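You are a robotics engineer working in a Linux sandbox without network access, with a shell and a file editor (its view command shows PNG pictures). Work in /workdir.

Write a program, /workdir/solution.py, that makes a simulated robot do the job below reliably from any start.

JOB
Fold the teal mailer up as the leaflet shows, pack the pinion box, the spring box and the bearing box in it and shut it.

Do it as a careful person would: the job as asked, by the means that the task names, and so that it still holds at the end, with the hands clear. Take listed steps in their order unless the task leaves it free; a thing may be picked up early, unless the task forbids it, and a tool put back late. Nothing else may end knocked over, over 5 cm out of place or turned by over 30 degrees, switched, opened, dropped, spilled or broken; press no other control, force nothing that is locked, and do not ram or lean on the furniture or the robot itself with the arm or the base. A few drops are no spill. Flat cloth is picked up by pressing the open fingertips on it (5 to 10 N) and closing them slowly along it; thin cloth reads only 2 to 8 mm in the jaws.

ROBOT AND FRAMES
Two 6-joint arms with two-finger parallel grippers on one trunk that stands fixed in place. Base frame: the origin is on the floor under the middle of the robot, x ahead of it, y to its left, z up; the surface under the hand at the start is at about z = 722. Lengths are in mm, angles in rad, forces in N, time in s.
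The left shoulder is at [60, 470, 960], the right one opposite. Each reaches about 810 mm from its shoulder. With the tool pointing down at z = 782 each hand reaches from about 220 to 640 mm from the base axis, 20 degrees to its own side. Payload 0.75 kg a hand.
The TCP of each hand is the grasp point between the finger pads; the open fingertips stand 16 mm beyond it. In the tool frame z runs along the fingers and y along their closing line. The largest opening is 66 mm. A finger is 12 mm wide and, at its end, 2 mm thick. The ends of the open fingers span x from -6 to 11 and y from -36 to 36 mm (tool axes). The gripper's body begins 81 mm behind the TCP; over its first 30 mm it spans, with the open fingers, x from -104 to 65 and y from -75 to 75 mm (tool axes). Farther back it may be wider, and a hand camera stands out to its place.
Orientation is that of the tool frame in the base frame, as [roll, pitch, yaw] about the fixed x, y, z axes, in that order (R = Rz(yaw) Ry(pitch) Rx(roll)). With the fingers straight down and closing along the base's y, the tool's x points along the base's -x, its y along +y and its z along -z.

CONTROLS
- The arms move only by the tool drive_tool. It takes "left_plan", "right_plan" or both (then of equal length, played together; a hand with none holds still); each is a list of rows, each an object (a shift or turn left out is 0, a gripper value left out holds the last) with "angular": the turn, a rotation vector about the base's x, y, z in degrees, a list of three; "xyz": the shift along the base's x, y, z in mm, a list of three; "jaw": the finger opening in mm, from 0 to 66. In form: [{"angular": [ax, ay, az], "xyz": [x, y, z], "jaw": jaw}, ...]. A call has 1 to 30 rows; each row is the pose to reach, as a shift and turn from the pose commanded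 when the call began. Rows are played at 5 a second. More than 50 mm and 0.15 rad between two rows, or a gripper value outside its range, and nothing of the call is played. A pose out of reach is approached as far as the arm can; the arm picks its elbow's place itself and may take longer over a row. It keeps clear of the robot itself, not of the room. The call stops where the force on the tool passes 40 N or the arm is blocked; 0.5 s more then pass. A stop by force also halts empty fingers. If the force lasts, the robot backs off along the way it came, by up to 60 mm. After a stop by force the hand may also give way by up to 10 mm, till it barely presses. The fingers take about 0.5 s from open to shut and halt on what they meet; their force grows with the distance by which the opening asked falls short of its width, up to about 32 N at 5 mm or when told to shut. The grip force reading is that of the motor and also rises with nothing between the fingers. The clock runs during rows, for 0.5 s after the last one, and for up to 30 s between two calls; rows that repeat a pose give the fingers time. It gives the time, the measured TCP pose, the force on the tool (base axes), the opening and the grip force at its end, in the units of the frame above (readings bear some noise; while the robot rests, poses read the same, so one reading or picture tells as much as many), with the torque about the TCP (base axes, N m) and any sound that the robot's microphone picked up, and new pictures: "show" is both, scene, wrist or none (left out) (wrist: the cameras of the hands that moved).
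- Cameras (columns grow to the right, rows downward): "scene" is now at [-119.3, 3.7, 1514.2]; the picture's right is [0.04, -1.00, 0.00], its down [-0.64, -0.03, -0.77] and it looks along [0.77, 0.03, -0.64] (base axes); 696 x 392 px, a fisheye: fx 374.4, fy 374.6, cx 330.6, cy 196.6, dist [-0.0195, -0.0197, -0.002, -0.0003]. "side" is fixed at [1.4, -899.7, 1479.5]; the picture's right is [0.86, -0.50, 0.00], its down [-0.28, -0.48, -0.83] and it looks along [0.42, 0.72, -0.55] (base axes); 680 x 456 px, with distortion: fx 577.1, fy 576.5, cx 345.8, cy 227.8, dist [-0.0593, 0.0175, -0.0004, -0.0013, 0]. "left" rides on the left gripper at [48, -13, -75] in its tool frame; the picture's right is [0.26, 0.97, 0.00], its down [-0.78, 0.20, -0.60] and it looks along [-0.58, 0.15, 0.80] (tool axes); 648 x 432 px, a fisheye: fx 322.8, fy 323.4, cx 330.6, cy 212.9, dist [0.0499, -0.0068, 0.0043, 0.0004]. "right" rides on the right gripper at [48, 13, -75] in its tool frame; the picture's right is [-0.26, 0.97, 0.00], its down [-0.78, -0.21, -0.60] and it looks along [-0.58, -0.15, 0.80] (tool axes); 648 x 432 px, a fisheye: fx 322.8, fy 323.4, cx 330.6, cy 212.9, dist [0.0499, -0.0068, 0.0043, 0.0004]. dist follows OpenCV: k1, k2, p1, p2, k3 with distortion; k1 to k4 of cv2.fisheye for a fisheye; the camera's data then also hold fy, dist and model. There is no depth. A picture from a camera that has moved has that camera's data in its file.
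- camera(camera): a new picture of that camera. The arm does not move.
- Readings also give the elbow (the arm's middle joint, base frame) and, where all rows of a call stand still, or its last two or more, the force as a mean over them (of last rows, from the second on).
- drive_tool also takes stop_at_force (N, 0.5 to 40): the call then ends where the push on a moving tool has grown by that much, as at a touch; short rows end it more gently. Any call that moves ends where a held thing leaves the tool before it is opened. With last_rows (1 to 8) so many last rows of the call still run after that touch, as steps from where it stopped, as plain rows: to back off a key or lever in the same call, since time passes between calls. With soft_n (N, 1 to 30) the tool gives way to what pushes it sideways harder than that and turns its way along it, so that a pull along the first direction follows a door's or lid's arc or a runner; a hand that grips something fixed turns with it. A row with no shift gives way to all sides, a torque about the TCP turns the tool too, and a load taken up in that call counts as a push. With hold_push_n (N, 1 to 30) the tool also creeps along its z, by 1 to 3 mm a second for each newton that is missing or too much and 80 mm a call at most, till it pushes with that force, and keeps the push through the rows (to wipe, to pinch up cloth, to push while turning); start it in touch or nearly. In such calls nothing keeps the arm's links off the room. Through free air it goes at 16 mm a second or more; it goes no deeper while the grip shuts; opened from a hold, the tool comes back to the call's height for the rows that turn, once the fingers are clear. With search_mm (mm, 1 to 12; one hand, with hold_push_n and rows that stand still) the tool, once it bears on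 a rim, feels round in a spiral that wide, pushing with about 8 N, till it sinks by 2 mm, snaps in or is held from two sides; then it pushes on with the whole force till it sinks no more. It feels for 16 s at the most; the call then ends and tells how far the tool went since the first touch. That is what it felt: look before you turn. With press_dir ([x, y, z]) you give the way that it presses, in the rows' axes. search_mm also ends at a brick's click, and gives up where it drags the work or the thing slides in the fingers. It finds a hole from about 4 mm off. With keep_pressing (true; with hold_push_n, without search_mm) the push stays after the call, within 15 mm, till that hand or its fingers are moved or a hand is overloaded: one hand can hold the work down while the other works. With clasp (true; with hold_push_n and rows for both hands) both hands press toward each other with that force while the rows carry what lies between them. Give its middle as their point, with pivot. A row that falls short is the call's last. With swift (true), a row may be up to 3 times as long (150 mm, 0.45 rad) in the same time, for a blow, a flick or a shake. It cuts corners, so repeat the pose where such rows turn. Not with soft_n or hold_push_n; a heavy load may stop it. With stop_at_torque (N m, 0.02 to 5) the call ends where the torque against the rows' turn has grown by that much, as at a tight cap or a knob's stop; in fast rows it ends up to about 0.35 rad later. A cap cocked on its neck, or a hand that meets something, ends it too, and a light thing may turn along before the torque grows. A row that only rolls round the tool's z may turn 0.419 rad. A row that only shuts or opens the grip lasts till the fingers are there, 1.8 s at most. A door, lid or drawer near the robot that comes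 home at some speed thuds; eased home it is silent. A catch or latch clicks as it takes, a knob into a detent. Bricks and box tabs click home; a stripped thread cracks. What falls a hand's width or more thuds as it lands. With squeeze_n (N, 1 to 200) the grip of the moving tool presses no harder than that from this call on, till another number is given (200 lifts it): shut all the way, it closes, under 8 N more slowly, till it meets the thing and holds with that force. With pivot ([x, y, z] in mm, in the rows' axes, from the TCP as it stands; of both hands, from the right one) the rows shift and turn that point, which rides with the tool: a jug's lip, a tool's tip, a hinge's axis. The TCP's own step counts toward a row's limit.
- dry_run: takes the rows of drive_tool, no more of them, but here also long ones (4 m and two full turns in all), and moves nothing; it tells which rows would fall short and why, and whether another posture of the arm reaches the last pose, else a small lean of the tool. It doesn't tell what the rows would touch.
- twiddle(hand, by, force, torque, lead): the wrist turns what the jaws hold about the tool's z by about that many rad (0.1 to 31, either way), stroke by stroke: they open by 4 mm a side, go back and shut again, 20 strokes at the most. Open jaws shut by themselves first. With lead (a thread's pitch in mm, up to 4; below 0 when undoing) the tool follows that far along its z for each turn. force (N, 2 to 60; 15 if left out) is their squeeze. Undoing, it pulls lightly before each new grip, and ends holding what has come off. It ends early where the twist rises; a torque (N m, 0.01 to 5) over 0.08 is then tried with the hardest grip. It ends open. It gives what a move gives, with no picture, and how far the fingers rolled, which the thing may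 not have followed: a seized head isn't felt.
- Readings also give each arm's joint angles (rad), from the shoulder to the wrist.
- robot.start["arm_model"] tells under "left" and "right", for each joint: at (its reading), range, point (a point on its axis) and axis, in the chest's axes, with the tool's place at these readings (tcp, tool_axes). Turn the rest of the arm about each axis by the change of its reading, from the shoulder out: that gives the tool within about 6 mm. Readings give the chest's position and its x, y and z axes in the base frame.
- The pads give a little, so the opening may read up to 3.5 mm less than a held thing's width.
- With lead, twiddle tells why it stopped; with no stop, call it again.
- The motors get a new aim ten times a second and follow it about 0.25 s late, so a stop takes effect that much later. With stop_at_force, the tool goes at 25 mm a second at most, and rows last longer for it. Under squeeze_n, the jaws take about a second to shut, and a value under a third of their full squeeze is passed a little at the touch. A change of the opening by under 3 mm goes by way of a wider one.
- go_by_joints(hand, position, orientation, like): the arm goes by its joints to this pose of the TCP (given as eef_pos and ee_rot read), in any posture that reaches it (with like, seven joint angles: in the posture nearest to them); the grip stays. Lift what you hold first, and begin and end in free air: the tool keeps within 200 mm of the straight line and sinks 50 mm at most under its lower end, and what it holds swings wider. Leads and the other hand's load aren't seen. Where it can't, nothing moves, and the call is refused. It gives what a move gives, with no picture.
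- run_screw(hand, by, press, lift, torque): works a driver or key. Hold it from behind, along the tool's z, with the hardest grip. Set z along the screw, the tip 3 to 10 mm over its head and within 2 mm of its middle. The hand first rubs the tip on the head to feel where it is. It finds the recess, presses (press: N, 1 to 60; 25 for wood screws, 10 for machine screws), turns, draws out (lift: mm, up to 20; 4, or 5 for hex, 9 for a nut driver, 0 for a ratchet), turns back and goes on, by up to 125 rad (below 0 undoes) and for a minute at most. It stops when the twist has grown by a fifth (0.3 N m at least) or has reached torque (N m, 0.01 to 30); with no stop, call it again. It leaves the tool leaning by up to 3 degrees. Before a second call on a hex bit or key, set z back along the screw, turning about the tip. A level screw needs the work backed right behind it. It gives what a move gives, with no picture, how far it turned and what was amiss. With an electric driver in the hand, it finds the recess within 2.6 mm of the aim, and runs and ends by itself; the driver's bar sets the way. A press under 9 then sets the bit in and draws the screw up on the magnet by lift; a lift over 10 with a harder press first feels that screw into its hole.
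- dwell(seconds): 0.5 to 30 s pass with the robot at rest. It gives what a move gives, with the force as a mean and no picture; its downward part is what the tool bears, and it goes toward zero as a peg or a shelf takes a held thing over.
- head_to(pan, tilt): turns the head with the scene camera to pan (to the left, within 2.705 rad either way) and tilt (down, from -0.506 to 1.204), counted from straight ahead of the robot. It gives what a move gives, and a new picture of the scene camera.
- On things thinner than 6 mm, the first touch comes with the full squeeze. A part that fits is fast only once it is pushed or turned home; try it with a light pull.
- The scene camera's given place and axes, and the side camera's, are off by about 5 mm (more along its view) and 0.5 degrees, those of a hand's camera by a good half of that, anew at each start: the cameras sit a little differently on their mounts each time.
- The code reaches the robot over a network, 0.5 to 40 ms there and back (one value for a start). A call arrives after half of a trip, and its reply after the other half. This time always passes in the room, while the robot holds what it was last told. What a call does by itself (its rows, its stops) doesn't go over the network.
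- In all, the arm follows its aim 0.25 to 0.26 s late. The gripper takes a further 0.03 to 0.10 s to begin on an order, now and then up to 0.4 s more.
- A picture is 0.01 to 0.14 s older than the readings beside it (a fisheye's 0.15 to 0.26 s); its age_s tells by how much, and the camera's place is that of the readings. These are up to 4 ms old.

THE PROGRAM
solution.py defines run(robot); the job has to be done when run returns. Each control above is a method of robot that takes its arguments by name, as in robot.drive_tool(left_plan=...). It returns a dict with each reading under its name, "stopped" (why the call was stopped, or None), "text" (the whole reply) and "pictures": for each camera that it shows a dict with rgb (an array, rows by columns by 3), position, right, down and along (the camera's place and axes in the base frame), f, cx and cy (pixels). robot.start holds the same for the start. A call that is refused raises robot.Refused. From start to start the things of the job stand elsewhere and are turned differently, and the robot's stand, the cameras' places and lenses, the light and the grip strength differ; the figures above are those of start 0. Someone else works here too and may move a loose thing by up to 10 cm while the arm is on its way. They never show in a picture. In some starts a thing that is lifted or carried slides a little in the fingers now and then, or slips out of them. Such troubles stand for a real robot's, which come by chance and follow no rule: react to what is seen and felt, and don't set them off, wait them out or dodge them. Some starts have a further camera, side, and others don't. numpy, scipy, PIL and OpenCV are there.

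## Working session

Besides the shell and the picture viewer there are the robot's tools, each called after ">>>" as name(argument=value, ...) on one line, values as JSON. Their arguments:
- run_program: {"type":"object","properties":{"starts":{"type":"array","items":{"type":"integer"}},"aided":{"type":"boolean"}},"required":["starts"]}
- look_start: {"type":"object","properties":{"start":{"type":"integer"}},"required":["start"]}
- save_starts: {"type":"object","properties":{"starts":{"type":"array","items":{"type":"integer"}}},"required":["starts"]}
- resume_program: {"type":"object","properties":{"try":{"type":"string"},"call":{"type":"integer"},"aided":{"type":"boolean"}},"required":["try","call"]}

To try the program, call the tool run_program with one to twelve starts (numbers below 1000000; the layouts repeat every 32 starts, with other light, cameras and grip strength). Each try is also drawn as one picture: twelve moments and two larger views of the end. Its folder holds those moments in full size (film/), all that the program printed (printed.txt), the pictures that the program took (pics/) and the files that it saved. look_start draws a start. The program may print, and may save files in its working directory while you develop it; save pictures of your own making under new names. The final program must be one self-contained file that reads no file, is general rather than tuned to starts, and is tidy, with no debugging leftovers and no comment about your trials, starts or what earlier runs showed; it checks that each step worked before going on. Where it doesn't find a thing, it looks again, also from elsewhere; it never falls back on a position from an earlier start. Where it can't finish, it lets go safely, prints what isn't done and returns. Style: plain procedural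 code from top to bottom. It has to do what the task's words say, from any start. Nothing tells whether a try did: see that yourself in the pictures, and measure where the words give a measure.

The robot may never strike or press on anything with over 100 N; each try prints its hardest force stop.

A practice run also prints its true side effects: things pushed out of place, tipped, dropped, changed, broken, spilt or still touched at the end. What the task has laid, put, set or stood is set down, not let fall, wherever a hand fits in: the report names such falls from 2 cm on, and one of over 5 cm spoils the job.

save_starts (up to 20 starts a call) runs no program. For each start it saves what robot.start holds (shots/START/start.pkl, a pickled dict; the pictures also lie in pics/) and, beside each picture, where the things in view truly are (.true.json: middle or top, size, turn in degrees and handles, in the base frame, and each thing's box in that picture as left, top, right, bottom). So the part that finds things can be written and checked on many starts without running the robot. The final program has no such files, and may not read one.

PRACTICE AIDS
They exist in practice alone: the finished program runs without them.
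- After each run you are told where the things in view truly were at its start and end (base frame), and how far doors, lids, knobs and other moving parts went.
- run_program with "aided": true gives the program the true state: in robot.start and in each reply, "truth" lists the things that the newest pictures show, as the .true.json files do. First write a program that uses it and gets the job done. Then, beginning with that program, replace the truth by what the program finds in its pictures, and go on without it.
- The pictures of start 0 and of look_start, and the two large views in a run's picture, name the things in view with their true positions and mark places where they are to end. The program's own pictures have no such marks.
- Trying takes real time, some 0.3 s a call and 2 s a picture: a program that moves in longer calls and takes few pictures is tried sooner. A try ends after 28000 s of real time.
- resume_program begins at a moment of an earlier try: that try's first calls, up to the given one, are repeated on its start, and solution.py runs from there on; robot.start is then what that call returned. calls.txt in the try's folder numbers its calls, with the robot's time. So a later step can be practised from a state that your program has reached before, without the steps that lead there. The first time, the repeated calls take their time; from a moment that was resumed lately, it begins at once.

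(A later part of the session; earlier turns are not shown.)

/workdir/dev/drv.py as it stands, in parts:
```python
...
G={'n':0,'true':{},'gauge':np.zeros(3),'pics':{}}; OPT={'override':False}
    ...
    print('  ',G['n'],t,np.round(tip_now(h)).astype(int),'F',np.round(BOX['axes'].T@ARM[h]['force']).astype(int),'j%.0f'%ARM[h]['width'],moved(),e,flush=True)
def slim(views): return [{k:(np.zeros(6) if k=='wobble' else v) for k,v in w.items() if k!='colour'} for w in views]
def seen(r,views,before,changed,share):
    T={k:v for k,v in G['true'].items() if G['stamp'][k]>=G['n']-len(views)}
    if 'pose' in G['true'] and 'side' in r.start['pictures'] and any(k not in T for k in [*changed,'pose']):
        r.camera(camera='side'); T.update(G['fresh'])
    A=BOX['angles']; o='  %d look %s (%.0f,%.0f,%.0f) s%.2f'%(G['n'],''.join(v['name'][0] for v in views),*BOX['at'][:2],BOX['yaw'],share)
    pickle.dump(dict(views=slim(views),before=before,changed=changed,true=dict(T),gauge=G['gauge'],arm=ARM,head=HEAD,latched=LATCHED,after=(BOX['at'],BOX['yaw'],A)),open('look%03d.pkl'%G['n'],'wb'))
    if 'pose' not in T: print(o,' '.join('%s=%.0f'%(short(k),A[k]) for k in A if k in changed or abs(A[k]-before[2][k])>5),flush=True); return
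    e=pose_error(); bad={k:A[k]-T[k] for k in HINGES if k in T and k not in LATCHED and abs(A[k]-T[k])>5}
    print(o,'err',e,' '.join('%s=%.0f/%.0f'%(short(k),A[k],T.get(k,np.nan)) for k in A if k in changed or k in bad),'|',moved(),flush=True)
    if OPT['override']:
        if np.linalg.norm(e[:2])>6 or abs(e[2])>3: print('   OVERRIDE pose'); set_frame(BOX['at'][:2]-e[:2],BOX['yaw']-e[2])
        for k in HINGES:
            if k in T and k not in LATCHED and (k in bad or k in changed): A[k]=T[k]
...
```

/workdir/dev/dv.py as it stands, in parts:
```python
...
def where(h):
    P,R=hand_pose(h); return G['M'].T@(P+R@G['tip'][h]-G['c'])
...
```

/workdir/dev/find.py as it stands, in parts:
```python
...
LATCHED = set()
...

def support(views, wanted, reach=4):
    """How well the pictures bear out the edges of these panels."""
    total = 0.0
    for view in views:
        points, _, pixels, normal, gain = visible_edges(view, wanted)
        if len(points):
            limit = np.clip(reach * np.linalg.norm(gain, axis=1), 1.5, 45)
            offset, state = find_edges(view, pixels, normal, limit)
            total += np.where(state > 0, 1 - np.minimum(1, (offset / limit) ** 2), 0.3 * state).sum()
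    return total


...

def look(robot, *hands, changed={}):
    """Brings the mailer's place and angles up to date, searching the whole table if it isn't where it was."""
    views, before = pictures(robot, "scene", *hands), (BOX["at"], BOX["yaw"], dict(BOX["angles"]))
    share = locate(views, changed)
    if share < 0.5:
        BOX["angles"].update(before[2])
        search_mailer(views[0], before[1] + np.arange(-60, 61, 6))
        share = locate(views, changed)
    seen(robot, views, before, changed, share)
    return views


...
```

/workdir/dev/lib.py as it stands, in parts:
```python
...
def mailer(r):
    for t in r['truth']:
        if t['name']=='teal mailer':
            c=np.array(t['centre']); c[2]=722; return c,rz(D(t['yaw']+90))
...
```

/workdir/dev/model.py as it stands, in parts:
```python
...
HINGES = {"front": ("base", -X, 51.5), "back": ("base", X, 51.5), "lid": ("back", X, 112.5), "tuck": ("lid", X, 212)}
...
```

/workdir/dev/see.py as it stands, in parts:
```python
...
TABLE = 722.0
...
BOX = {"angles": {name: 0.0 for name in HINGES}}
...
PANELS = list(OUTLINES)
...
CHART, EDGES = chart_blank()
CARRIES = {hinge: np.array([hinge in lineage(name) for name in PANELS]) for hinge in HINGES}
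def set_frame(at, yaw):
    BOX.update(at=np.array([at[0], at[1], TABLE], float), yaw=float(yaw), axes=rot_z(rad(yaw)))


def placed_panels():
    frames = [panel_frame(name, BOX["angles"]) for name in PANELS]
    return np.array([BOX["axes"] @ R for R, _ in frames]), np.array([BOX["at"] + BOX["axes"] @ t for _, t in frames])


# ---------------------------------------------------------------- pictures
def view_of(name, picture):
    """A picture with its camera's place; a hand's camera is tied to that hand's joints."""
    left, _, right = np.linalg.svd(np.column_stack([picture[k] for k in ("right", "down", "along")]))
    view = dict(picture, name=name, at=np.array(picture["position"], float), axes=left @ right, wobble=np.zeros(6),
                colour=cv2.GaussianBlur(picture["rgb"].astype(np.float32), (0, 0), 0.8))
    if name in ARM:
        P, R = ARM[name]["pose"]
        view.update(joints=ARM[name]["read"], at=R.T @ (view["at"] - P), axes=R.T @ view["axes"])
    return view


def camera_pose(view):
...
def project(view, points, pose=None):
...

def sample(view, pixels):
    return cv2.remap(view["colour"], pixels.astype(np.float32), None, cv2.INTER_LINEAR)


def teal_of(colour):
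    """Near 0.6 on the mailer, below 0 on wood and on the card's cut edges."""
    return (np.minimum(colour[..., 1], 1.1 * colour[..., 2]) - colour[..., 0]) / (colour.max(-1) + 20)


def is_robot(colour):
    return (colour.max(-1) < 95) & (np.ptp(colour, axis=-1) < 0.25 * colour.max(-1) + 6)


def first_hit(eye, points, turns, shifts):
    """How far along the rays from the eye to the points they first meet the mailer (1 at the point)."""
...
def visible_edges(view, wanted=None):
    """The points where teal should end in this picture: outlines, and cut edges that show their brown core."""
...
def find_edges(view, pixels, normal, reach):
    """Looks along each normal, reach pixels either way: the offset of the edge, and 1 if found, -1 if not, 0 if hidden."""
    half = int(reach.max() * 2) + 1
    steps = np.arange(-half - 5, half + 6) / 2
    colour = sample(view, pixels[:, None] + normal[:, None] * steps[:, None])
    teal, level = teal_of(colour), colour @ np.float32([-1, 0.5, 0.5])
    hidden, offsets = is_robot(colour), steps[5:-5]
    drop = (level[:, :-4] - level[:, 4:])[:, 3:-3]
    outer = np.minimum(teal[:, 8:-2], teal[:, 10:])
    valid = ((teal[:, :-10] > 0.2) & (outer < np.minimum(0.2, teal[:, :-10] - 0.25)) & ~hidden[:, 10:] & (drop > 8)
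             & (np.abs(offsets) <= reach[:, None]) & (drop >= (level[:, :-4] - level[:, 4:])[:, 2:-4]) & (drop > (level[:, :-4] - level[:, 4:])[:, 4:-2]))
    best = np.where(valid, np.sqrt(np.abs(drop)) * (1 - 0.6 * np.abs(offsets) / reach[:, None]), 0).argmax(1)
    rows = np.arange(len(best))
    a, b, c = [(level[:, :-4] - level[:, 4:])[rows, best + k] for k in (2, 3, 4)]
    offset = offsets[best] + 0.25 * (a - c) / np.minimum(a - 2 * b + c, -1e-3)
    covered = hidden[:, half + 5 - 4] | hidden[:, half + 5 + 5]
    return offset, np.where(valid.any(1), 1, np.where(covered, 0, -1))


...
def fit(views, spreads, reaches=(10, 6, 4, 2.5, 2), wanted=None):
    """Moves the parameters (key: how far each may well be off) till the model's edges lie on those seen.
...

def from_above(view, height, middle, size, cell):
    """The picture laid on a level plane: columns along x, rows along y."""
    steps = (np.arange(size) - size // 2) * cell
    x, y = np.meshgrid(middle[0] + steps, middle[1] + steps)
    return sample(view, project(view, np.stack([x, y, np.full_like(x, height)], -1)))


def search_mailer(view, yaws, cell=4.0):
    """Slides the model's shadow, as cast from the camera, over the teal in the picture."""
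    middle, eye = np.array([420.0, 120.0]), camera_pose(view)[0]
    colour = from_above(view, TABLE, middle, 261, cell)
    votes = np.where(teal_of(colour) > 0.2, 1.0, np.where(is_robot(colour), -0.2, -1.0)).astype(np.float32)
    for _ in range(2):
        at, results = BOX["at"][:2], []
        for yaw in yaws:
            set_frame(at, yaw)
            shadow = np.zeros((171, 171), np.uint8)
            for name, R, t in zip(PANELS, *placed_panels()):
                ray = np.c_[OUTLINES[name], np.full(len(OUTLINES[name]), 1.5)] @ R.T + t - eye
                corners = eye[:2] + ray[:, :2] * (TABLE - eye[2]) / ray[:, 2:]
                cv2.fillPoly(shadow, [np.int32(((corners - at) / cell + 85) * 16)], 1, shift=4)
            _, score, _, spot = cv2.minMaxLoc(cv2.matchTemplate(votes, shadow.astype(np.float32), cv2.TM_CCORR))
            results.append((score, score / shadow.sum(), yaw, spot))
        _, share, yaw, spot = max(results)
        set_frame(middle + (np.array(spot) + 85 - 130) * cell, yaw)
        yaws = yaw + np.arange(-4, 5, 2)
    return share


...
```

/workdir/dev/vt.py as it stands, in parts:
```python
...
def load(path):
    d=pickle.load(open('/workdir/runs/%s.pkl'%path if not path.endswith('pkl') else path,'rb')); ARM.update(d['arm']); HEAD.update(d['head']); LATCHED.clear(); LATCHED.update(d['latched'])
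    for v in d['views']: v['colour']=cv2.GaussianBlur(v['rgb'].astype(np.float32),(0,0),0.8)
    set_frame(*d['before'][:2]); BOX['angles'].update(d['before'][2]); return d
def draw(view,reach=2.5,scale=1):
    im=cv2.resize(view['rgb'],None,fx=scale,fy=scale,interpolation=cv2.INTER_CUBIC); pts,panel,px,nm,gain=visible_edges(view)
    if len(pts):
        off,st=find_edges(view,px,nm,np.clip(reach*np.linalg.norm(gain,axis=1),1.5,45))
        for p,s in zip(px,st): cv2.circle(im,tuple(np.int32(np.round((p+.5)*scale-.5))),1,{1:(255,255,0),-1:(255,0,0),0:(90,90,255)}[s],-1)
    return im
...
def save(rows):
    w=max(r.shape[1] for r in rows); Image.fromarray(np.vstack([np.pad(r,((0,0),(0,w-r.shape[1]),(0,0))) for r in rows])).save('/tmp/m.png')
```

```bash
cd /workdir; cut -c1-150 runs/064_start9/log.txt | grep -v "crease [12]\|^MARK" | sed -n '5,400p'
```

```text
== 1 laying the blank out
  52 look sl (319,92,-12) s0.95 err [ 0.4 -1.2  0.2]  | 
   55 clamped [ 79 101   2] F [-9  6 23] j57  box(-1,2,-0)
   56 rolled [79 96 19] F [-2  4 18] j47 LBE=42 box(-0,-1,-0)
  61 look sl (318,86,-12) s0.91 err [ 1.  -1.1  0.5] LBE=18/18 | LBE=18
  65 look sl (319,86,-12) s0.95 err [ 1.2 -0.5  0.3]  | 
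   70 ear held [ 85 102   2] F [-1  0  8] j53  box(2,1,-0)
   71 carried [ 83 101   5] F [ 4 -9 -7] j53  box(0,-0,-1)
  76 look slr (327,83,20) s0.95 err [-0.4  0.7  0.2]  | 
== 2 the back wall
  80 look sl (328,83,20) s0.95 err [0.4 0.1 0.2]  | 
   86 clamped [ 30 180   2] F [-4  7 22] j61  box(-0,0,-0)
   87 rolled [ 30 173  23] F [-1  5 18] j56 LI=40 box(1,-1,1)
  92 look sl (333,78,20) s0.97 err [ 0.3  1.  -0.6] LI=16/16 | LI=16
  96 look sr (333,78,20) s0.94 err [ 0.8  1.6 -0.5]  | 
  102 look sl (333,77,20) s0.94 err [ 1.  -0.9 -0.4]  | 
   107 ear held [ 82 100   2] F [-5  8  9] j53  box(-1,1,-1)
   108 lifted [ 71 101  25] F [ 0 -1  3] j53 back=49 LBE=15 box(-2,2,0)
  113 look sl (334,77,20) s0.90 err [ 1.5 -0.4  0.7] back=16/nan | 
   115 up [-14  43 133] F [1 2 4] j0 back=114 lid=11 box(1,-1,-2)
   122 crease 30 142 [21 31 27] F [10 -4 15] j0 LBE=-34 RBE=-34 RW=-17 box(-1,-0,-1)
   123 crease 30 147 [20 32 24] F [ 9 -5 19] j0 back=152 lid=-11 LBE=-48 RBE=-48 box(-1,-0,-1)
   124 crease 32 151 [19 32 22] F [ 9 -7 20] j0 back=156 lid=-16 LBE=-59 RBE=-61 RW=-22 box(-0,1,-1)
   125 crease 32 152 [19 32 21] F [ 9 -4 27] j0  box(-0,1,-1)
  133 look slr (331,78,21) s0.93 err [-0.7 -0.1 -0.1] back=91/92 LBE=-29/-30 RBE=-30/nan RW=-8/nan | back=92 lid=-3 LBE=-30 RBE=-32 RW=-9
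== 3 moving the mailer up
  137 look sl (333,77,21) s0.89 err [ 2.1 -0.6 -0.1]  | 
   139 tuck held [ 50  33 193] F [-1  4  1] j2  box(-1,-0,0)
  146 look slr (391,100,1) s0.93 err [-1.2 -0.6  0.2]  | 
== 4 the front wall
  150 look sl (393,101,1) s0.97 err [ 0.3 -0.   0.3]  | 
   trim left [-1.6  1.8 -0.8] -> [-4.   3.5 -4.1]
   156 clamped [-85  27   4] F [-6  5 27] j53  box(-0,0,-0)
   157 rolled [-78  26  19] F [-10   5  18] j49 back=85 box(-0,0,-0)
  162 look sl (405,100,1) s0.92 err [0.3 0.4 0.4] front=-0/0 | 
  166 look sl (405,100,1) s0.93 err [0.5 0.6 0.4]  | 
   172 clamped [-80  30   2] F [-6  4 23] j65  box(-0,-1,-0)
   173 rolled [-75  29  22] F [-9  4 13] j59 front=38 box(-0,-1,-0)
  178 look sl (408,100,1) s0.92 err [1.1 0.3 0.1] front=13/13 | front=13
  182 look sr (408,100,1) s0.90 err [ 0.7  0.5 -0. ]  | 
  189 look sl (409,100,1) s0.93 err [1.3 0.4 0.1]  | 
   193 up [-33  20  57] F [ 3 -7 -2] j49 front=87 box(-0,-0,-0)
   200 crease 30 163 [ 0 21 24] F [-4  3 24] j23 front=161 LFE=-77 RFE=-77 box(1,-0,-1)
  204 look sl (410,100,-0) s0.92 err [ 0.8 -0.2  0.3] front=92/92 LFE=-36/-38 RFE=-37/-38 | front=92 LFE=-38 RFE=-38
== 5 the left ears
  209 look sr (409,100,-0) s0.92 err [-0.1 -0.3  0.2]  | 
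   218 ear over [28 52 19] F [-4  3  7] j0 LBE=145 box(0,0,-0)
  225 look sl (409,100,-0) s0.87 err [-0.1 -0.4  0.3] LBE=85/88 | LBE=88
   229 ear over [-30  53  20] F [ 7 -2 -7] j0 front=81 LFE=154 box(0,0,-0)
  234 look sl (409,100,-0) s0.81 err [-0.4 -0.3  0. ] front=93/81 LFE=-2/93 | LFE=93
== 6 the left wall
   237 scooped [-13 164  60] F [ 6  0 -7] j66 LO=10 LT=4 LI=22 box(0,0,-0)
   239 curled [-14   9  79] F [-7  3  5] j66 LO=91 LT=65 LI=42 box(0,0,-0)
  246 look sl (408,100,0) s0.87 err [-0.8 -0.6  0.3] LO=46/nan | LI=20
   248 front squared [-54  18  43] F [-7  6  3] j0 front=92 LO=46 box(1,1,-0)
   250 back squared [ 27  20 199] F [ 11 -11   0] j0 back=93 lid=9 tuck=4 LW=-10 box(1,1,-0)
  255 look sl (409,99,-0) s0.92 err [-0.3 -1.3  0.2] front=92/92 back=91/92 | lid=1
   259 upright [-10  98  79] F [-5  7  3] j66 LW=-2 LO=87 LT=38 box(0,1,-0)
   260 die [-11  73  56] F [-4  6  5] j60 LO=90 LT=64 LI=36 box(0,1,-0)
   261 down [-10  70  20] F [-2  3  4] j34 LT=98 LI=53 box(0,1,-0)
   263 pinched [-10  82  22] F [ 5 -5 -5] j9 LFE=90 LT=70 LI=110 box(0,1,-0)
   NOTE 264 heard: click
   264 dragged [-7 81 13] F [-4  2 14] j9 LT=82 LI=99 box(0,1,-0)
   269 seated [-13  77  64] F [-2  0 16] j0 LT=94 LI=85 box(0,1,-0)
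  275 look sl (409,101,-0) s0.92 err [-0.  -0.1  0.1] LO=88/nan | 
== 7 turning the mailer round
  281 look sl (409,101,-0) s0.84 err [-0.2  0.6  0.1]  | 
   284 wall held [-12  80  35] F [-2  1  4] j9  box(0,0,-0)
   286 turned [-12  81  38] F [ 11 -12   2] j9  box(1,1,-0)
  292 look slr (383,113,176) s0.86 err [-0.6  0.3 -0.2]  | 
== 8 the right ears
  296 look sr (385,114,176) s0.88 err [ 1.5  1.3 -0.4]  | 
  302 look sl (384,113,177) s0.94 err [ 0.6  0.3 -0.2]  | 
   308 clamped [ -15 -187    3] F [ 7 -6 24] j53  box(1,0,0)
   NOTE 309 the left forearm leant on something, up to 15 N
   309 rolled [ -16 -180   20] F [ 10 -11  16] j51  box(1,0,0)
   NOTE 310 the left forearm leant on something, up to 16 N
  314 look sl (384,113,176) s0.93 err [ 0.5  0.5 -0.2] RI=1/1 | 
  318 look sl (384,113,176) s0.95 err [ 0.5  0.2 -0.2]  | 
   trim left [ 1.2 -2.2  1.2] -> [-1.3  0.1 -2.3]
   324 clamped [ -15 -181    2] F [ 5 -3 21] j65  box(1,0,0)
   325 rolled [ -17 -174   22] F [ 3 -4 15] j60 RT=5 RI=35 box(1,0,0)
   NOTE 326 the left forearm leant on something, up to 9 N
  330 look sl (384,113,176) s0.96 err [ 0.4  0.3 -0.3] RI=12/12 | RT=-1 RI=12
   335 ear over [ 29 -54  22] F [-8  1 -6] j0 RBE=149 box(0,0,0)
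  340 look sl (381,113,177) s0.86 err [-1.9  0.2 -0. ] RBE=-2/89 | tuck=1 RBE=89
   345 ear over [-30 -52  20] F [ 8 -4  5] j0 RFE=154 box(-1,0,0)
  352 look sl (382,114,176) s0.89 err [-1.7 -0.  -0.3] RFE=30/92 | RFE=92
== 9 the right wall
   354 scooped [ -11 -165   64] F [ 1  1 -7] j66 RO=11 RT=5 RI=19 box(-2,-0,0)
   356 curled [-15 -10  84] F [-2 -1  5] j66 RO=90 RT=66 RI=36 box(-2,-0,0)
  362 look sl (381,115,177) s0.85 err [-2.4  1.2  0.2] RO=48/nan | RT=31 RI=16
   365 upright [-15 -95  79] F [ 8 -6  2] j65 RO=86 RT=42 RI=19 box(-3,1,-0)
   366 die [-17 -68  54] F [ 7 -6  3] j60 RO=90 RT=72 RI=29 box(-3,1,-0)
   367 down [-17 -68  20] F [ 7 -6  5] j31 RT=99 RI=55 box(-3,1,-0)
   369 pinched [-17 -78  20] F [-8  6 -5] j8 RT=70 RI=110 box(-3,2,-0)
   NOTE 370 heard: click
   370 dragged [-19 -78  14] F [ 7 -5 15] j9 RT=82 RI=99 box(-3,2,-0)
   376 seated [-13 -79  66] F [-3  2 14] j0 front=88 RI=95 box(-3,2,-0)
  382 look sl (381,113,177) s0.91 err [-2.7  0.3 -0.1] RO=88/nan | RT=90 RI=90
== 10 turning it toward the tray
  388 look sl (380,112,176) s0.76 err [-1.3  1.7 -0.2]  | 
   391 wall held [-13 -77  35] F [-1  0  5] j9  box(-0,3,0)
   392 turned [-14 -78  39] F [15 12  2] j9  box(-2,3,-0)
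  398 look slr (358,82,90) s0.79 err [-2.  -0.3  0.2]  | 
== 11 packing the boxes
  403 spotted pinion box 0.44 [ 378.6 -190.4  -72.2] ([385.0, -187.0, 734.0], -72.0, 0)
   407 picked [-271  -23    8] F [-3  5  4] j43  box(0,-2,-0)
   trim right [-2.7 -0.9 -2.3] -> [-0.9 -0.6 -3. ]
   413 set [ 5  0 10] F [-10   6   4] j43  box(0,-2,-0)
  417 spotted pinion box 0.85 [357.9  86.7 -88.8] ([360.0, 90.0, 733.0], -89.0, 0)
  424 spotted spring box 0.45 [ 455.4 -165.4  -72.2] ([461.0, -163.0, 734.0], -72.0, 0)
   427 picked [-245  -97    8] F [-4  5  4] j38  box(0,-2,-0)
   433 set [ 0  1 23] F [-9  6  4] j38  box(0,-2,-0)
  437 spotted spring box 0.84 [362.3  79.9 -91.2] ([365.0, 83.0, 749.0], -90.0, 0)
  444 spotted bearing box 0.59 [ 530.8 -139.8  -73.4] ([536.0, -138.0, 734.0], -72.0, 0)
   449 picked [-222 -177   13] F [-8 15  4] j35  box(1,-8,-0)
   trim right [-2.4  1.5 -4.9] -> [2.  0.7 3.1]
   455 set [ 5  0 43] F [0 0 5] j35  box(1,-8,-0)
  459 spotted bearing box 0.93 [357.9  87.3 -90. ] ([360.0, 89.0, 765.0], -89.0, 0)
== 12 turning it back
  465 look sl (366,83,90) s0.71 err [ 0.  -0.4  0.3]  | 
   468 wall held [-11  80  33] F [2 1 4] j9  box(0,0,-0)
   469 turned [-11  81  36] F [-5  5  1] j9  box(-1,1,-0)
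  475 look slr (385,99,-0) s0.81 err [-1.7 -0.7 -0.1]  | 
== 13 the right wing
  480 look sl (387,99,-0) s0.80 err [ 0.3 -0.9  0. ]  | 
  486 look sr (386,98,-0) s0.90 err [-0.3 -1.3 -0. ]  | 
   491 wing 150 [ 47 -41 119] F [-10 -11   3] j30 lid=-3 RW=146 box(0,0,0)
   492 wing pinched [ 50 -38 118] F [ -9 -11   4] j15 RW=162 box(0,0,0)
  500 look sr (385,99,-1) s0.83 err [-2.2  0.  -0.3] RW=12/nan | back=89 RW=94
  504 look sr (386,98,-0) s0.78 err [-1.1 -0.6  0.1] RW=12/94 | 
   507 wing 150 [ 51 -43 115] F [-10 -11   3] j30 RW=149 box(1,1,-0)
   508 wing pinched [ 52 -38 115] F [-10 -10   4] j15 RW=162 box(1,1,-0)
  515 look sr (386,99,0) s0.86 err [-1.4  0.2  0.4] RW=104/94 | RW=94
== 14 the left wing
  523 look sr (387,100,1) s0.86 err [ 0.7 -0.2  0.3]  | 
  530 look sl (387,102,1) s0.88 err [0.7 1.  0.2]  | RT=95 RI=84
   532 wing 150 [ 50  42 115] F [-8  4  2] j30 back=85 LW=140 box(-1,-1,-0)
   533 wing pinched [ 52  41 114] F [-6  6  4] j15 lid=2 LW=160 box(-1,-1,-0)
  541 look sl (387,100,1) s0.93 err [-0.1 -0.3  0.1] LW=96/nan | LW=96
== 15 shutting the lid
  545 look sl (387,100,0) s0.90 err [-0.7 -0.4 -0.2]  | 
   547 tuck held [ 56  15 172] F [0 0 3] j2  box(1,0,0)
   548 tuck bent [ 76  15 160] F [-4  8  7] j2 lid=-11 tuck=96 box(1,0,0)
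  552 look sl (389,101,1) s0.95 err [ 1.6  0.2 -0. ] tuck=49/48 | lid=2 tuck=48
   554 tuck 75 [-11  17 123] F [-8  6  4] j62 back=91 lid=39 tuck=81 box(-2,-0,0)
   555 corner (49, 96, 28, 54) [-13  13 107] F [-6  5  7] j53 tuck=100 box(-2,-0,0)
   556 corner (53, 108, 28, 60) [-16  13  99] F [ 6 -9  0] j44 lid=49 tuck=113 box(-2,-0,0)
   NOTE 557 stopped in row 2 (left hand): the held thing left the tool; the commanded pose is now the measured one
   558 corner (58, 115, 28, 62) [-16  13  94] F [ 4 -6  3] j38 lid=53 tuck=122 box(-1,-0,-1)
   559 corner (66, 115, 26, 64) [-19  13  84] F [ 5 -7  0] j37 lid=62 box(-1,-0,-1)
   560 corner (73, 110, 22, 66) [-23  13  75] F [ 3 -2  8] j37 lid=71 box(-1,-0,-1)
   561 lid (72, 66, 15, 60, 2) [-36  16  71] F [-2  5  3] j61 lid=74 tuck=99 box(-1,-0,-1)
   562 lid (80, 70, 5, 66, 3) [-49  16  65] F [-4  6  4] j66 lid=85 tuck=93 box(-1,-0,-1)
   563 lid (90, 74, 0, 66, 4) [-52  17  61] F [-6  9 12] j65 lid=91 tuck=88 box(-1,-0,-1)
   564 lid (92, 74, 0, 66, 10) [-51  17  61] F [-7  8 23] j65  box(-1,-0,-1)
  569 look sl (388,100,1) s0.63 err [-0.5 -0.2  1. ] back=84/91 lid=54/91 | 
```

View /workdir/runs/064_start9/film.png

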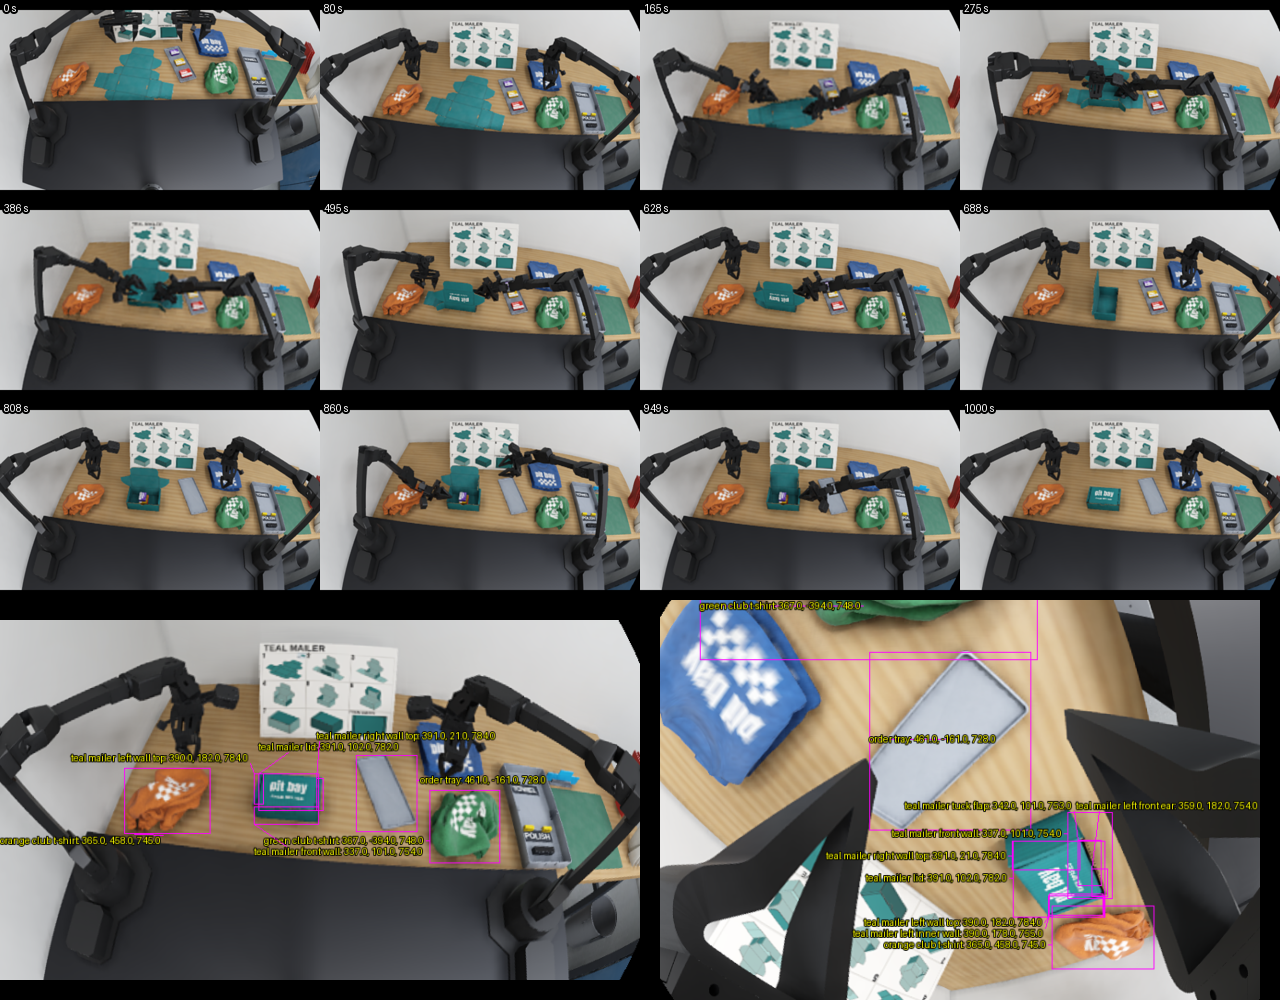

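```bash
cd /workdir; cut -c1-190 runs/064_start13/log.txt | sed -n '2,45p'; for s in 14 24 29; do grep -A9 "== 3" runs/064_start$s/log.txt | cut -c1-120| grep -v "look sl "; done
```

```text
  calibrated 13 [2607  532] [394.3  58.8 722. ] 70.3 gauge [ 0.3 -6.2 -0.7]
    left [-0.6 -0.2 -0.1  3.2 -0.3  0.5] [-0.6 -2.  -3.9 -0.5 -0.3 -0. ]
    right [ 1.1 -0.3  0.5 -4.8  0.5 -1.6] [ 0.   2.2 -0.7 -0.   0.4 -0. ]
MARK m0 call 48 t=82
== 1 laying the blank out
  52 look sl (396,58,71) s0.94 err [ 1.3 -0.3  0.2]  | 
   58 clamped [ 78 101   3] F [ 5 11 20] j54  box(0,0,-0)
   59 rolled [78 96 20] F [ 5 10 17] j48 LBE=44 box(-0,-1,-0)
   NOTE 60 stopped in row 2 (left hand): the held thing left the tool; the commanded pose is now the measured one
  65 look sl (403,55,71) s0.92 err [1.  0.1 0.6] LBE=16/17 | LBE=17
  69 look sl (403,55,71) s0.89 err [0.5 0.4 0.6]  | 
   72 ear held [ 82 101   2] F [3 8 9] j53  box(-1,-1,-1)
   73 carried [ 82 102   5] F [-5  6  3] j53  box(-2,1,-1)
  78 look slr (344,176,12) s0.27 err [20.7 25.9 -7.4] tuck=-6/0 | LBE=14
   OVERRIDE pose
MARK m1 call 78 t=117
== 2 the back wall
  82 look sl (413,272,89) s0.11 err [  0.3   1.5 -17.3]  | 
   OVERRIDE pose
  86 look sl (441,300,134) s0.09 err [68.6 14.9  2.2] back=-1/-31 LBE=18/45 LO=-3/44 | back=-31 LBE=45 LO=44
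   OVERRIDE pose
   NOTE 87 left hand out of reach, approached as far as the arm can: row 4 (row 4: the arm would meet the robot's body; short by 1.0 mm and 0.14 rad)
Trying again: left hand out of reach, approached as far as the arm can: row 4 (row 4: the arm would meet the robot's body; short by 1.0 mm and 0.14 rad)
  94 look sl (347,305,160) s0.42 err [ -2.8 -10.6   0.5] back=-31/-11 LBE=46/22 LO=42/15 LI=-48/0 | back=-11 LBE=22 LO=15
   OVERRIDE pose
  98 look sl (349,315,161) s0.56 err [-1.1 -1.1  1.4]  | 
   NOTE 103 left hand out of reach, approached as far as the arm can: row 1 (row 1: the arm would meet the robot's body; short by 3.0 mm and 0.0 rad)
Trying again: left hand out of reach, approached as far as the arm can: row 1 (row 1: the arm would meet the robot's body; short by 3.0 mm and 0.0 rad)
  110 look sl (353,319,159) s0.81 err [2.7 2.  0. ] LO=17/8 LI=-28/1 | LO=8
  114 look sl (352,318,159) s0.79 err [1.3 1.  0.2]  | 
   NOTE 115 left hand out of reach, approached as far as the arm can: row 3 (row 3: the arm would meet the robot's body; short by 4.0 mm and 0.0 rad)
Trying again: left hand out of reach, approached as far as the arm can: row 3 (row 3: the arm would meet the robot's body; short by 4.0 mm and 0.0 rad)
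  122 look sl (353,319,159) s0.89 err [ 2.5  1.8 -0. ] LI=1/1 | 
TROUBLE Trouble('the left inner panel springs back') at insist:61 < bend:65 < back_wall:74 < drive:80

== 3 moving the mailer up
   136 tuck held [ 56  34 193] F [-2  8  0] j2 tuck=3 box(0,-0,0)
  143 look slr (402,92,1) s0.92 err [-1.2  0.6 -0.6]  | 
   149 tuck held [ 56  34 194] F [-11  10  -1] j2  box(2,0,1)
  156 look slr (402,92,1) s0.92 err [-1.1  0.8 -0.4]  | 
   162 tuck held [ 56  35 194] F [-9  9  0] j2  box(2,-0,0)
  169 look slr (401,92,1) s0.92 err [-1.   0.6 -0.2]  | 
== 3 moving the mailer up
   139 tuck held [ 58  34 195] F [-1  3  0] j2 tuck=3 box(0,1,-0)
  146 look slr (400,206,1) s0.90 err [1.1 1.5 0.2]  | 
   152 tuck held [ 62  33 194] F [-6  4  0] j2  box(2,1,-0)
  159 look slr (404,208,1) s0.91 err [ 0.6  1.2 -0.6]  | 
   165 tuck held [ 64  33 194] F [-9  6  0] j2  box(2,1,1)
  172 look slr (407,207,1) s0.92 err [-0.9  0.7 -0.6]  | 
== 3 moving the mailer up
   138 tuck held [ 54  33 192] F [-3  7 -1] j2  box(0,-1,1)
  145 look slr (399,194,1) s0.92 err [0.5 1.1 0.2]  | 
   151 tuck held [ 59  34 193] F [-9  6 -1] j2 tuck=3 box(1,0,1)
  158 look slr (404,196,1) s0.93 err [0.1 2.2 0.1]  | 
   164 tuck held [ 59  34 193] F [-10   7  -1] j2  box(3,-1,1)
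  171 look slr (405,195,1) s0.93 err [-0.4  1.7  0.1]  | 
```

View /workdir/runs/064_start13/film.png

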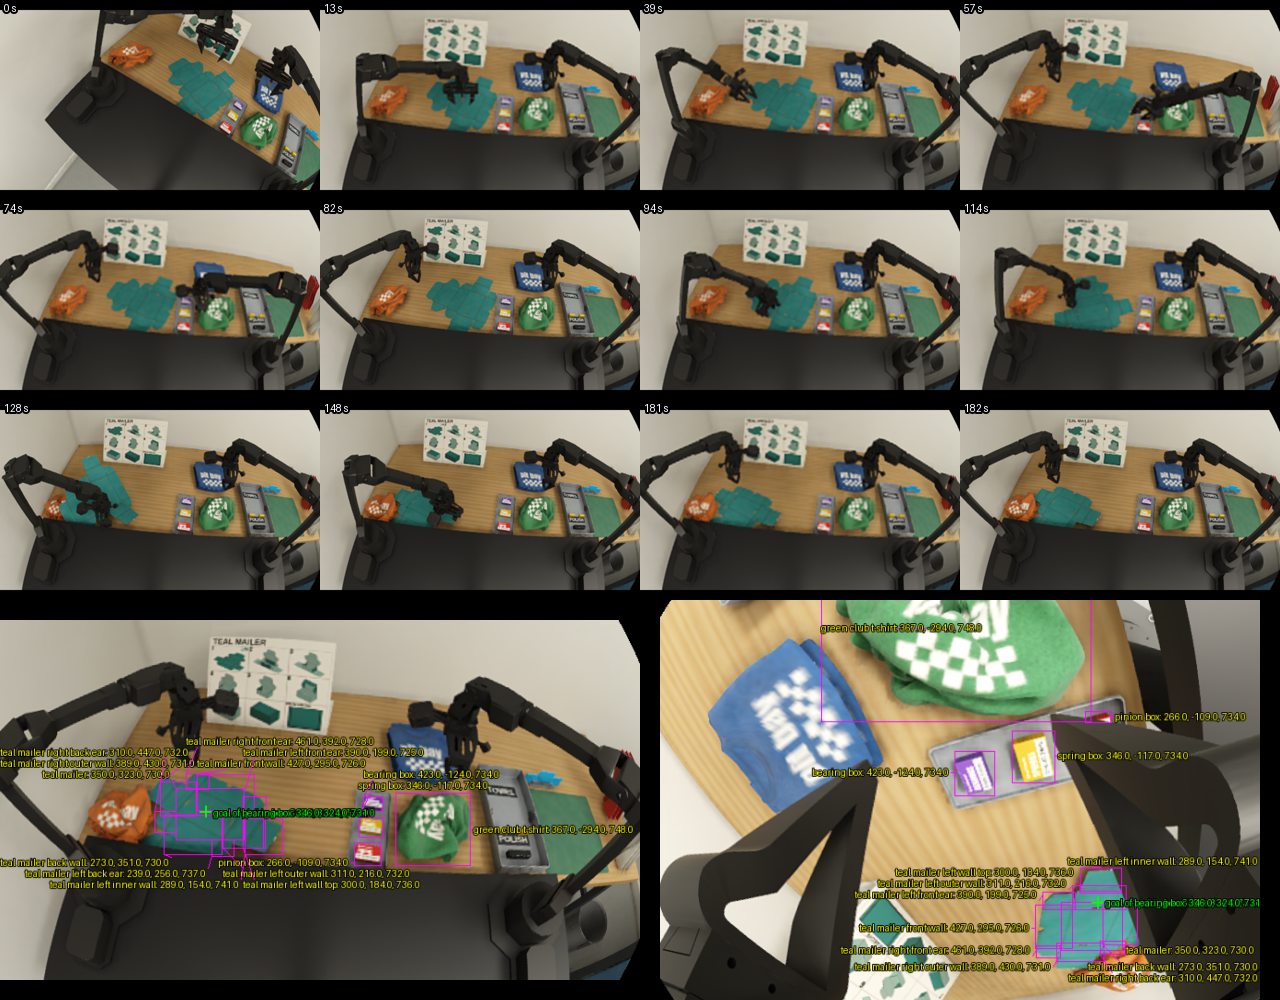

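```bash
cd /workdir; cat >> dev/vt.py <<'E'
def truthful(d):
    """mailer at its true state (gauge applied)"""
    set_frame(*d['after'][:2]); BOX['angles'].update({k:v for k,v in d['true'].items() if k in HINGES})
E
cat > /tmp/t1.py <<'E'
import sys; sys.path.insert(0,'/workdir/dev')
from vt import *
rows=[]
for p in ('064_start9/look234','064_start9/look352'):
    d=load(p); V=d['views']; set_frame(*d['after'][:2]); k=list(d['changed'])[0]; BOX['angles'][k]=92
    v=V[1]; c=project(v,BOX['at']+BOX['axes']@[0,SIDES[k.split()[0]]*80,40]).astype(int)
    crop=lambda im,s:im[max(0,c[1]-75)*s:(c[1]+75)*s,max(0,c[0]-110)*s:(c[0]+110)*s]
    rows.append(np.hstack([crop(cv2.resize(v['rgb'],None,fx=3,fy=3,interpolation=cv2.INTER_CUBIC),3),crop(draw(v,2.5,3),3)]))
save(rows)
E
python3 /tmp/t1.py
```

```text
(no output)
```

View /tmp/m.png

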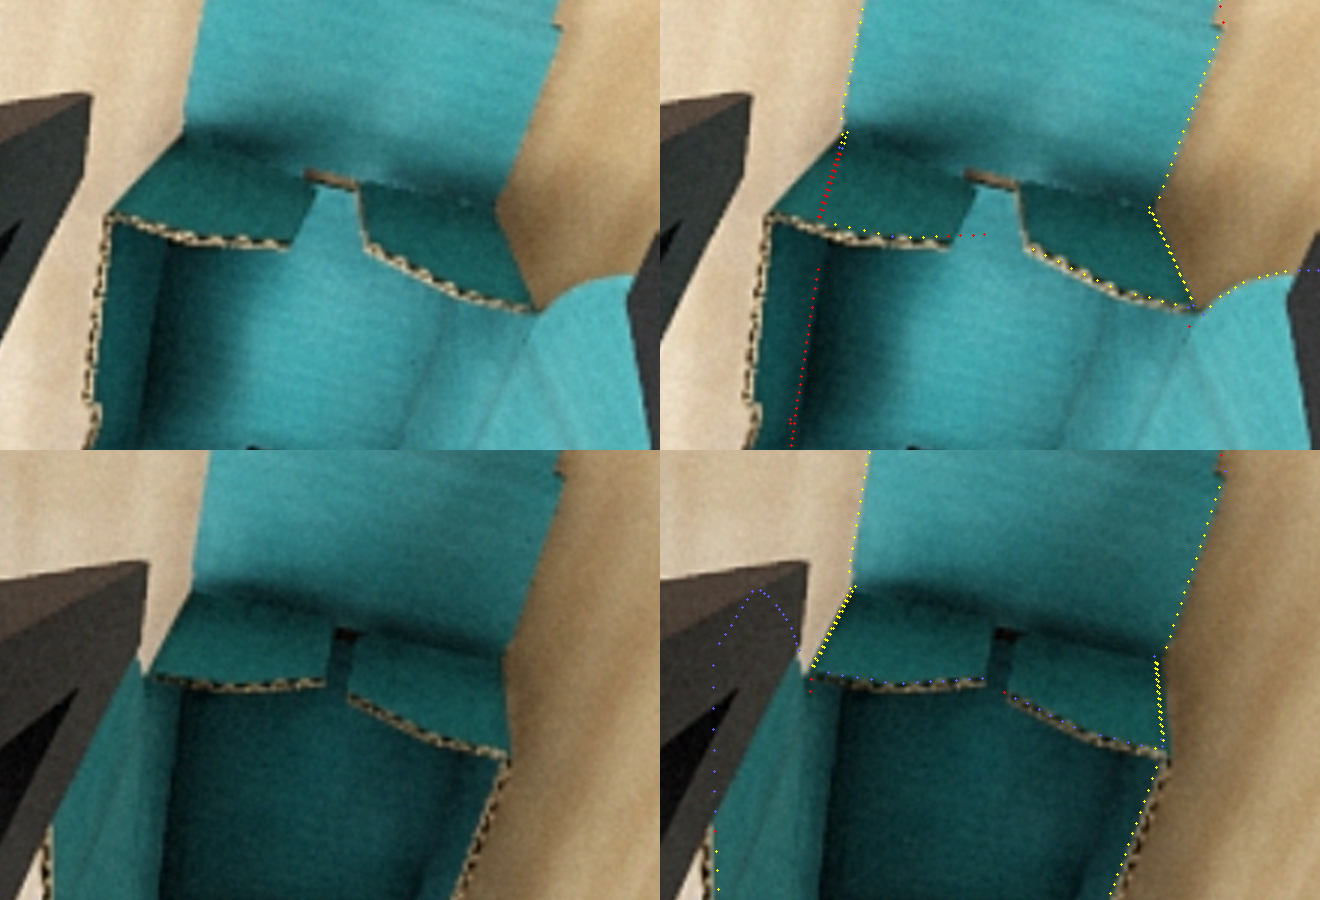

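```bash
cd /workdir; python3 - <<'E'
def sub(f,a,b,n=1):
    s=open('dev/'+f).read(); assert s.count(a)>=1,(f,a); assert n==0 or s.count(a)==n,(f,a,s.count(a)); open('dev/'+f,'w').write(s.replace(a,b))
sub('see.py','''    view = dict(picture, name=name, at=np.array(picture["position"], float), axes=left @ right, wobble=np.zeros(6),
                colour=cv2.GaussianBlur(picture["rgb"].astype(np.float32), (0, 0), 0.8))
''','''    view = dict(picture, name=name, at=np.array(picture["position"], float), axes=left @ right, wobble=np.zeros(6),
                **layers(picture["rgb"]))
''')
sub('see.py','''def view_of(name, picture):''','''def layers(rgb):
    """The smoothed colours; where the robot hides the view; and votes for (teal) and against the mailer."""
    colour = cv2.GaussianBlur(rgb.astype(np.float32), (0, 0), 0.8)
    dark = (colour.max(-1) < 95) & (np.ptp(colour, axis=-1) < 0.25 * colour.max(-1) + 6)
    hidden = dark & (cv2.dilate(cv2.erode(np.uint8(dark), np.ones((5, 5))), np.ones((9, 9))) > 0)
    votes = np.where(hidden, 0, np.where(teal_of(colour) > 0.2, 1, -1))
    return dict(colour=colour, hidden=np.float32(hidden), votes=np.float32(votes))


def view_of(name, picture):''')
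sub('see.py','''def sample(view, pixels):
    return cv2.remap(view["colour"],''','''def sample(view, pixels, layer="colour"):
    return cv2.remap(view[layer],''')
sub('see.py','''def is_robot(colour):
    return (colour.max(-1) < 95) & (np.ptp(colour, axis=-1) < 0.25 * colour.max(-1) + 6)


''','')
sub('see.py','''    colour = sample(view, pixels[:, None] + normal[:, None] * steps[:, None])
    teal, level = teal_of(colour), colour @ np.float32([-1, 0.5, 0.5])
    hidden, offsets = is_robot(colour), steps[5:-5]
''','''    line = pixels[:, None] + normal[:, None] * steps[:, None]
    colour, hidden, offsets = sample(view, line), sample(view, line, "hidden") > 0.5, steps[5:-5]
    teal, level = teal_of(colour), colour @ np.float32([-1, 0.5, 0.5])
''')
sub('see.py','def from_above(view, height, middle, size, cell):','def from_above(view, height, middle, size, cell, layer="colour"):')
sub('see.py','np.stack([x, y, np.full_like(x, height)], -1)))','np.stack([x, y, np.full_like(x, height)], -1)), layer)')
sub('see.py','''    colour = from_above(view, TABLE, middle, 261, cell)
    votes = np.where(teal_of(colour) > 0.2, 1.0, np.where(is_robot(colour), -0.2, -1.0)).astype(np.float32)
''','''    votes = from_above(view, TABLE, middle, 261, cell, "votes") - 0.2 * from_above(view, TABLE, middle, 261, cell, "hidden")
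''')
a=open('dev/find.py').read(); i=a.index('def support'); j=a.index('def look(')
new='''def support(view, reach=4):
    """How well a picture bears out the model: its edges, and the teal that it covers (in cm2) less all else."""
    points, _, pixels, normal, gain = visible_edges(view)
    if not len(points):
        return 0.0
    limit = np.clip(reach * np.linalg.norm(gain, axis=1), 1.5, 45)
    offset, state = find_edges(view, pixels, normal, limit)
    shadow, pose = np.zeros(view["votes"].shape, np.uint8), camera_pose(view)
    for index, (R, t) in enumerate(zip(*placed_panels())):
        rim = EDGES[EDGES[:, 4] == index, :2] @ R[:, :2].T + 1.5 * R[:, 2] + t
        cv2.fillPoly(shadow, [np.int32(project(view, rim, pose) * 16)], 1, shift=4)
    covered = view["votes"][shadow > 0].sum() * (np.linalg.norm(pose[0] - BOX["at"] - 60 * Z) / view["f"] / 10) ** 2
    return np.where(state > 0, 1 - np.minimum(1, (offset / limit) ** 2), 0.3 * state).sum() + covered


def locate(views, changed):
    """Fits the mailer to new pictures; changed gives the range to search for each hinge that was worked on.
    Gives the share of the model's edge points that were found."""
    steady = ~np.any([np.zeros(len(PANELS), bool)] + [CARRIES[name] for name in changed], axis=0)
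    loose = {name: [3] for name in HINGES if name not in LATCHED}
    fit(views, {"place": [10, 10, 5]}, (14, 8, 5), steady)
    for name, (low, high) in changed.items():
        scores = []
        for angle in np.arange(low, high + 1, 2.5 if name in ("back", "lid") else 5.0):
            BOX["angles"][name] = angle
            scores.append((sum(support(view) for view in views), angle))
        BOX["angles"][name], loose[name] = max(scores)[1], [6]
    found, missed = fit(views, {"place": [4, 4, 2], **loose}, (6, 4, 2.5, 2)).sum(1)
    return found / max(found + missed, 60)


'''
open('dev/find.py','w').write(a[:i]+new+a[j:])
sub('vt.py',"v['colour']=cv2.GaussianBlur(v['rgb'].astype(np.float32),(0,0),0.8)","v.update(layers(v['rgb']))")
sub('drv.py',"if k!='colour'}","if k not in('colour','hidden','votes')}")
sub('drv.py',"    pickle.dump(dict(views=slim(views),before=before,changed=changed,true=dict(T),","    pickle.dump(dict(views=slim(views),before=before,changed=changed,true=dict(T),old=dict(G['true']),")
E
cat > dev/vtest.py <<'E'
"""re-run locate on saved looks; tweak(d) may alter priors/changed"""
from vt import *
def short(n): return ''.join(w[0] for w in n.split()).upper() if ' ' in n else n
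def tweak(d):
    ch=dict(d['changed']); A=BOX['angles']; k=next(iter(ch),'')
    if k.endswith('ear') and ch[k][1]>50: A[k]=88; ch={k.split()[1]:(75,97),**ch}
    if k.endswith('wing'): A[k]=94; ch={'back':(82,94),**ch}
    return ch
def run(pat,only=True,tw=tweak):
    for f in sorted(glob.glob('/workdir/runs/'+pat)):
        d=load(f)
        if only and not d['changed']: continue
        ch=tw(d); t=time.process_time(); s=locate(d['views'],ch); T=d['true']; A=BOX['angles']
        e=np.r_[BOX['at'][:2],BOX['yaw']]-T.get('pose',np.nan)-d['gauge']; e[2]=(e[2]+180)%360-180
        print(f.split('runs/')[1][4:-4],'s%.2f'%s,e,' '.join('%s=%.0f/%.0f'%(short(k),A[k],T.get(k,np.nan)) for k in A if k in ch or (k in T and k not in LATCHED and abs(A[k]-T[k])>5)),'%.1fs'%(time.process_time()-t))
if __name__=='__main__': run(sys.argv[1],len(sys.argv)<3)
E
python3 dev/vtest.py '064_start[92][0/]*look*.pkl'; python3 dev/vtest.py '064_start9/look*.pkl'; python3 dev/vtest.py '064_start20/look[23]*.pkl'
```

```text
start9/look061 s0.92 [ 1.1 -1.2  0.5] LBE=18/18 0.4s
start9/look092 s0.97 [ 0.3  1.  -0.6] LI=16/16 0.4s
start9/look113 s0.91 [ 1.5 -0.4  0.7] back=16/nan 0.7s
start9/look133 s0.93 [-0.7 -0.1 -0.1] back=91/92 LBE=-29/-30 RBE=-30/nan RW=-8/nan 3.8s
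start9/look162 s0.91 [0.2 0.5 0.4] front=-0/0 0.3s
start9/look178 s0.93 [1.1 0.3 0.1] front=13/13 0.3s
start9/look204 s0.91 [ 0.8 -0.2  0.3] front=92/92 LFE=-36/-38 RFE=-37/-38 1.2s
start9/look225 s0.86 [-0.2 -0.5  0.3] back=82/83 LBE=85/88 1.3s
start9/look234 s0.86 [-0.3 -0.1  0.1] front=81/81 LFE=91/93 1.1s
start9/look246 s0.83 [-1.  -0.3  0.3] LO=46/nan 0.4s
start9/look255 s0.90 [-0.3 -1.2  0.2] front=92/92 back=91/92 0.5s
start9/look275 s0.88 [-0.  -0.1  0.1] LO=88/nan 0.5s
start9/look314 s0.92 [ 0.4  0.5 -0.2] RI=1/1 0.3s
start9/look330 s0.94 [ 0.6  0.3 -0.2] RI=12/12 0.2s
start9/look340 s0.88 [-1.4 -0.  -0.1] back=91/91 RBE=87/89 0.9s
start9/look352 s0.84 [-1.5 -0.2 -0.2] front=90/90 RFE=89/92 0.8s
start9/look362 s0.83 [-2.4  0.9  0.2] RO=48/nan 0.3s
start9/look382 s0.87 [-2.7  0.2 -0.1] RO=88/nan 0.5s
start9/look500 s0.79 [-2.1  0.8 -0.1] back=87/89 RW=104/nan 0.7s
start9/look515 s0.81 [-1.8  0.5  0.4] back=87/88 RW=104/94 1.3s
start9/look541 s0.87 [-0.4 -0.4  0.1] back=84/86 LW=96/nan 1.3s
start9/look552 s0.93 [ 1.7  0.2 -0. ] tuck=49/48 0.7s
start9/look569 s0.67 [-0.9 -0.4  0.5] lid=86/91 1.5s
start20/look222 s0.94 [ 3.4  1.3 -0. ] front=91/92 LFE=-34/nan RFE=-37/-38 1.3s
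start20/look244 s0.91 [ 1.8  2.3 -0. ] back=82/84 LBE=86/89 1.2s
start20/look254 s0.90 [1.6 3.1 0. ] front=82/81 LFE=86/nan 1.1s
start20/look263 s0.90 [1.8 3.3 0.1] front=82/81 LFE=86/nan 1.1s
start20/look275 s0.84 [2.6 3.3 0.3] LO=46/nan 0.5s
start20/look284 s0.90 [2.5 3.  0.3] front=92/92 back=92/92 0.6s
start20/look301 s0.86 [2.9 2.6 0.2] LO=89/nan 0.7s
```

```bash
cd /workdir; cat > /tmp/t1.py <<'E'
import sys; sys.path.insert(0,'/workdir/dev')
from vt import *
rows=[]
for p in ('064_start9/look515','064_start9/look569'):
    d=load(p); V=d['views']; truthful(d); o=[]
    if '569' in p: BOX['angles'].update({'right wing':95,'left wing':95,'tuck':88})
    for v in V:
        c=project(v,BOX['at']+BOX['axes']@[10,0,70]).astype(int); s=5 if v['name']=='scene' else 3; w,h=330//s,225//s
        im=np.pad(draw(v,2.5,s),((400,400),(400,400),(0,0))); o.append(im[400+(c[1]-h)*s:400+(c[1]+h)*s,400+(c[0]-w)*s:400+(c[0]+w)*s])
    rows.append(np.hstack(o))
save(rows)
E
python3 /tmp/t1.py
```

```text
(no output)
```

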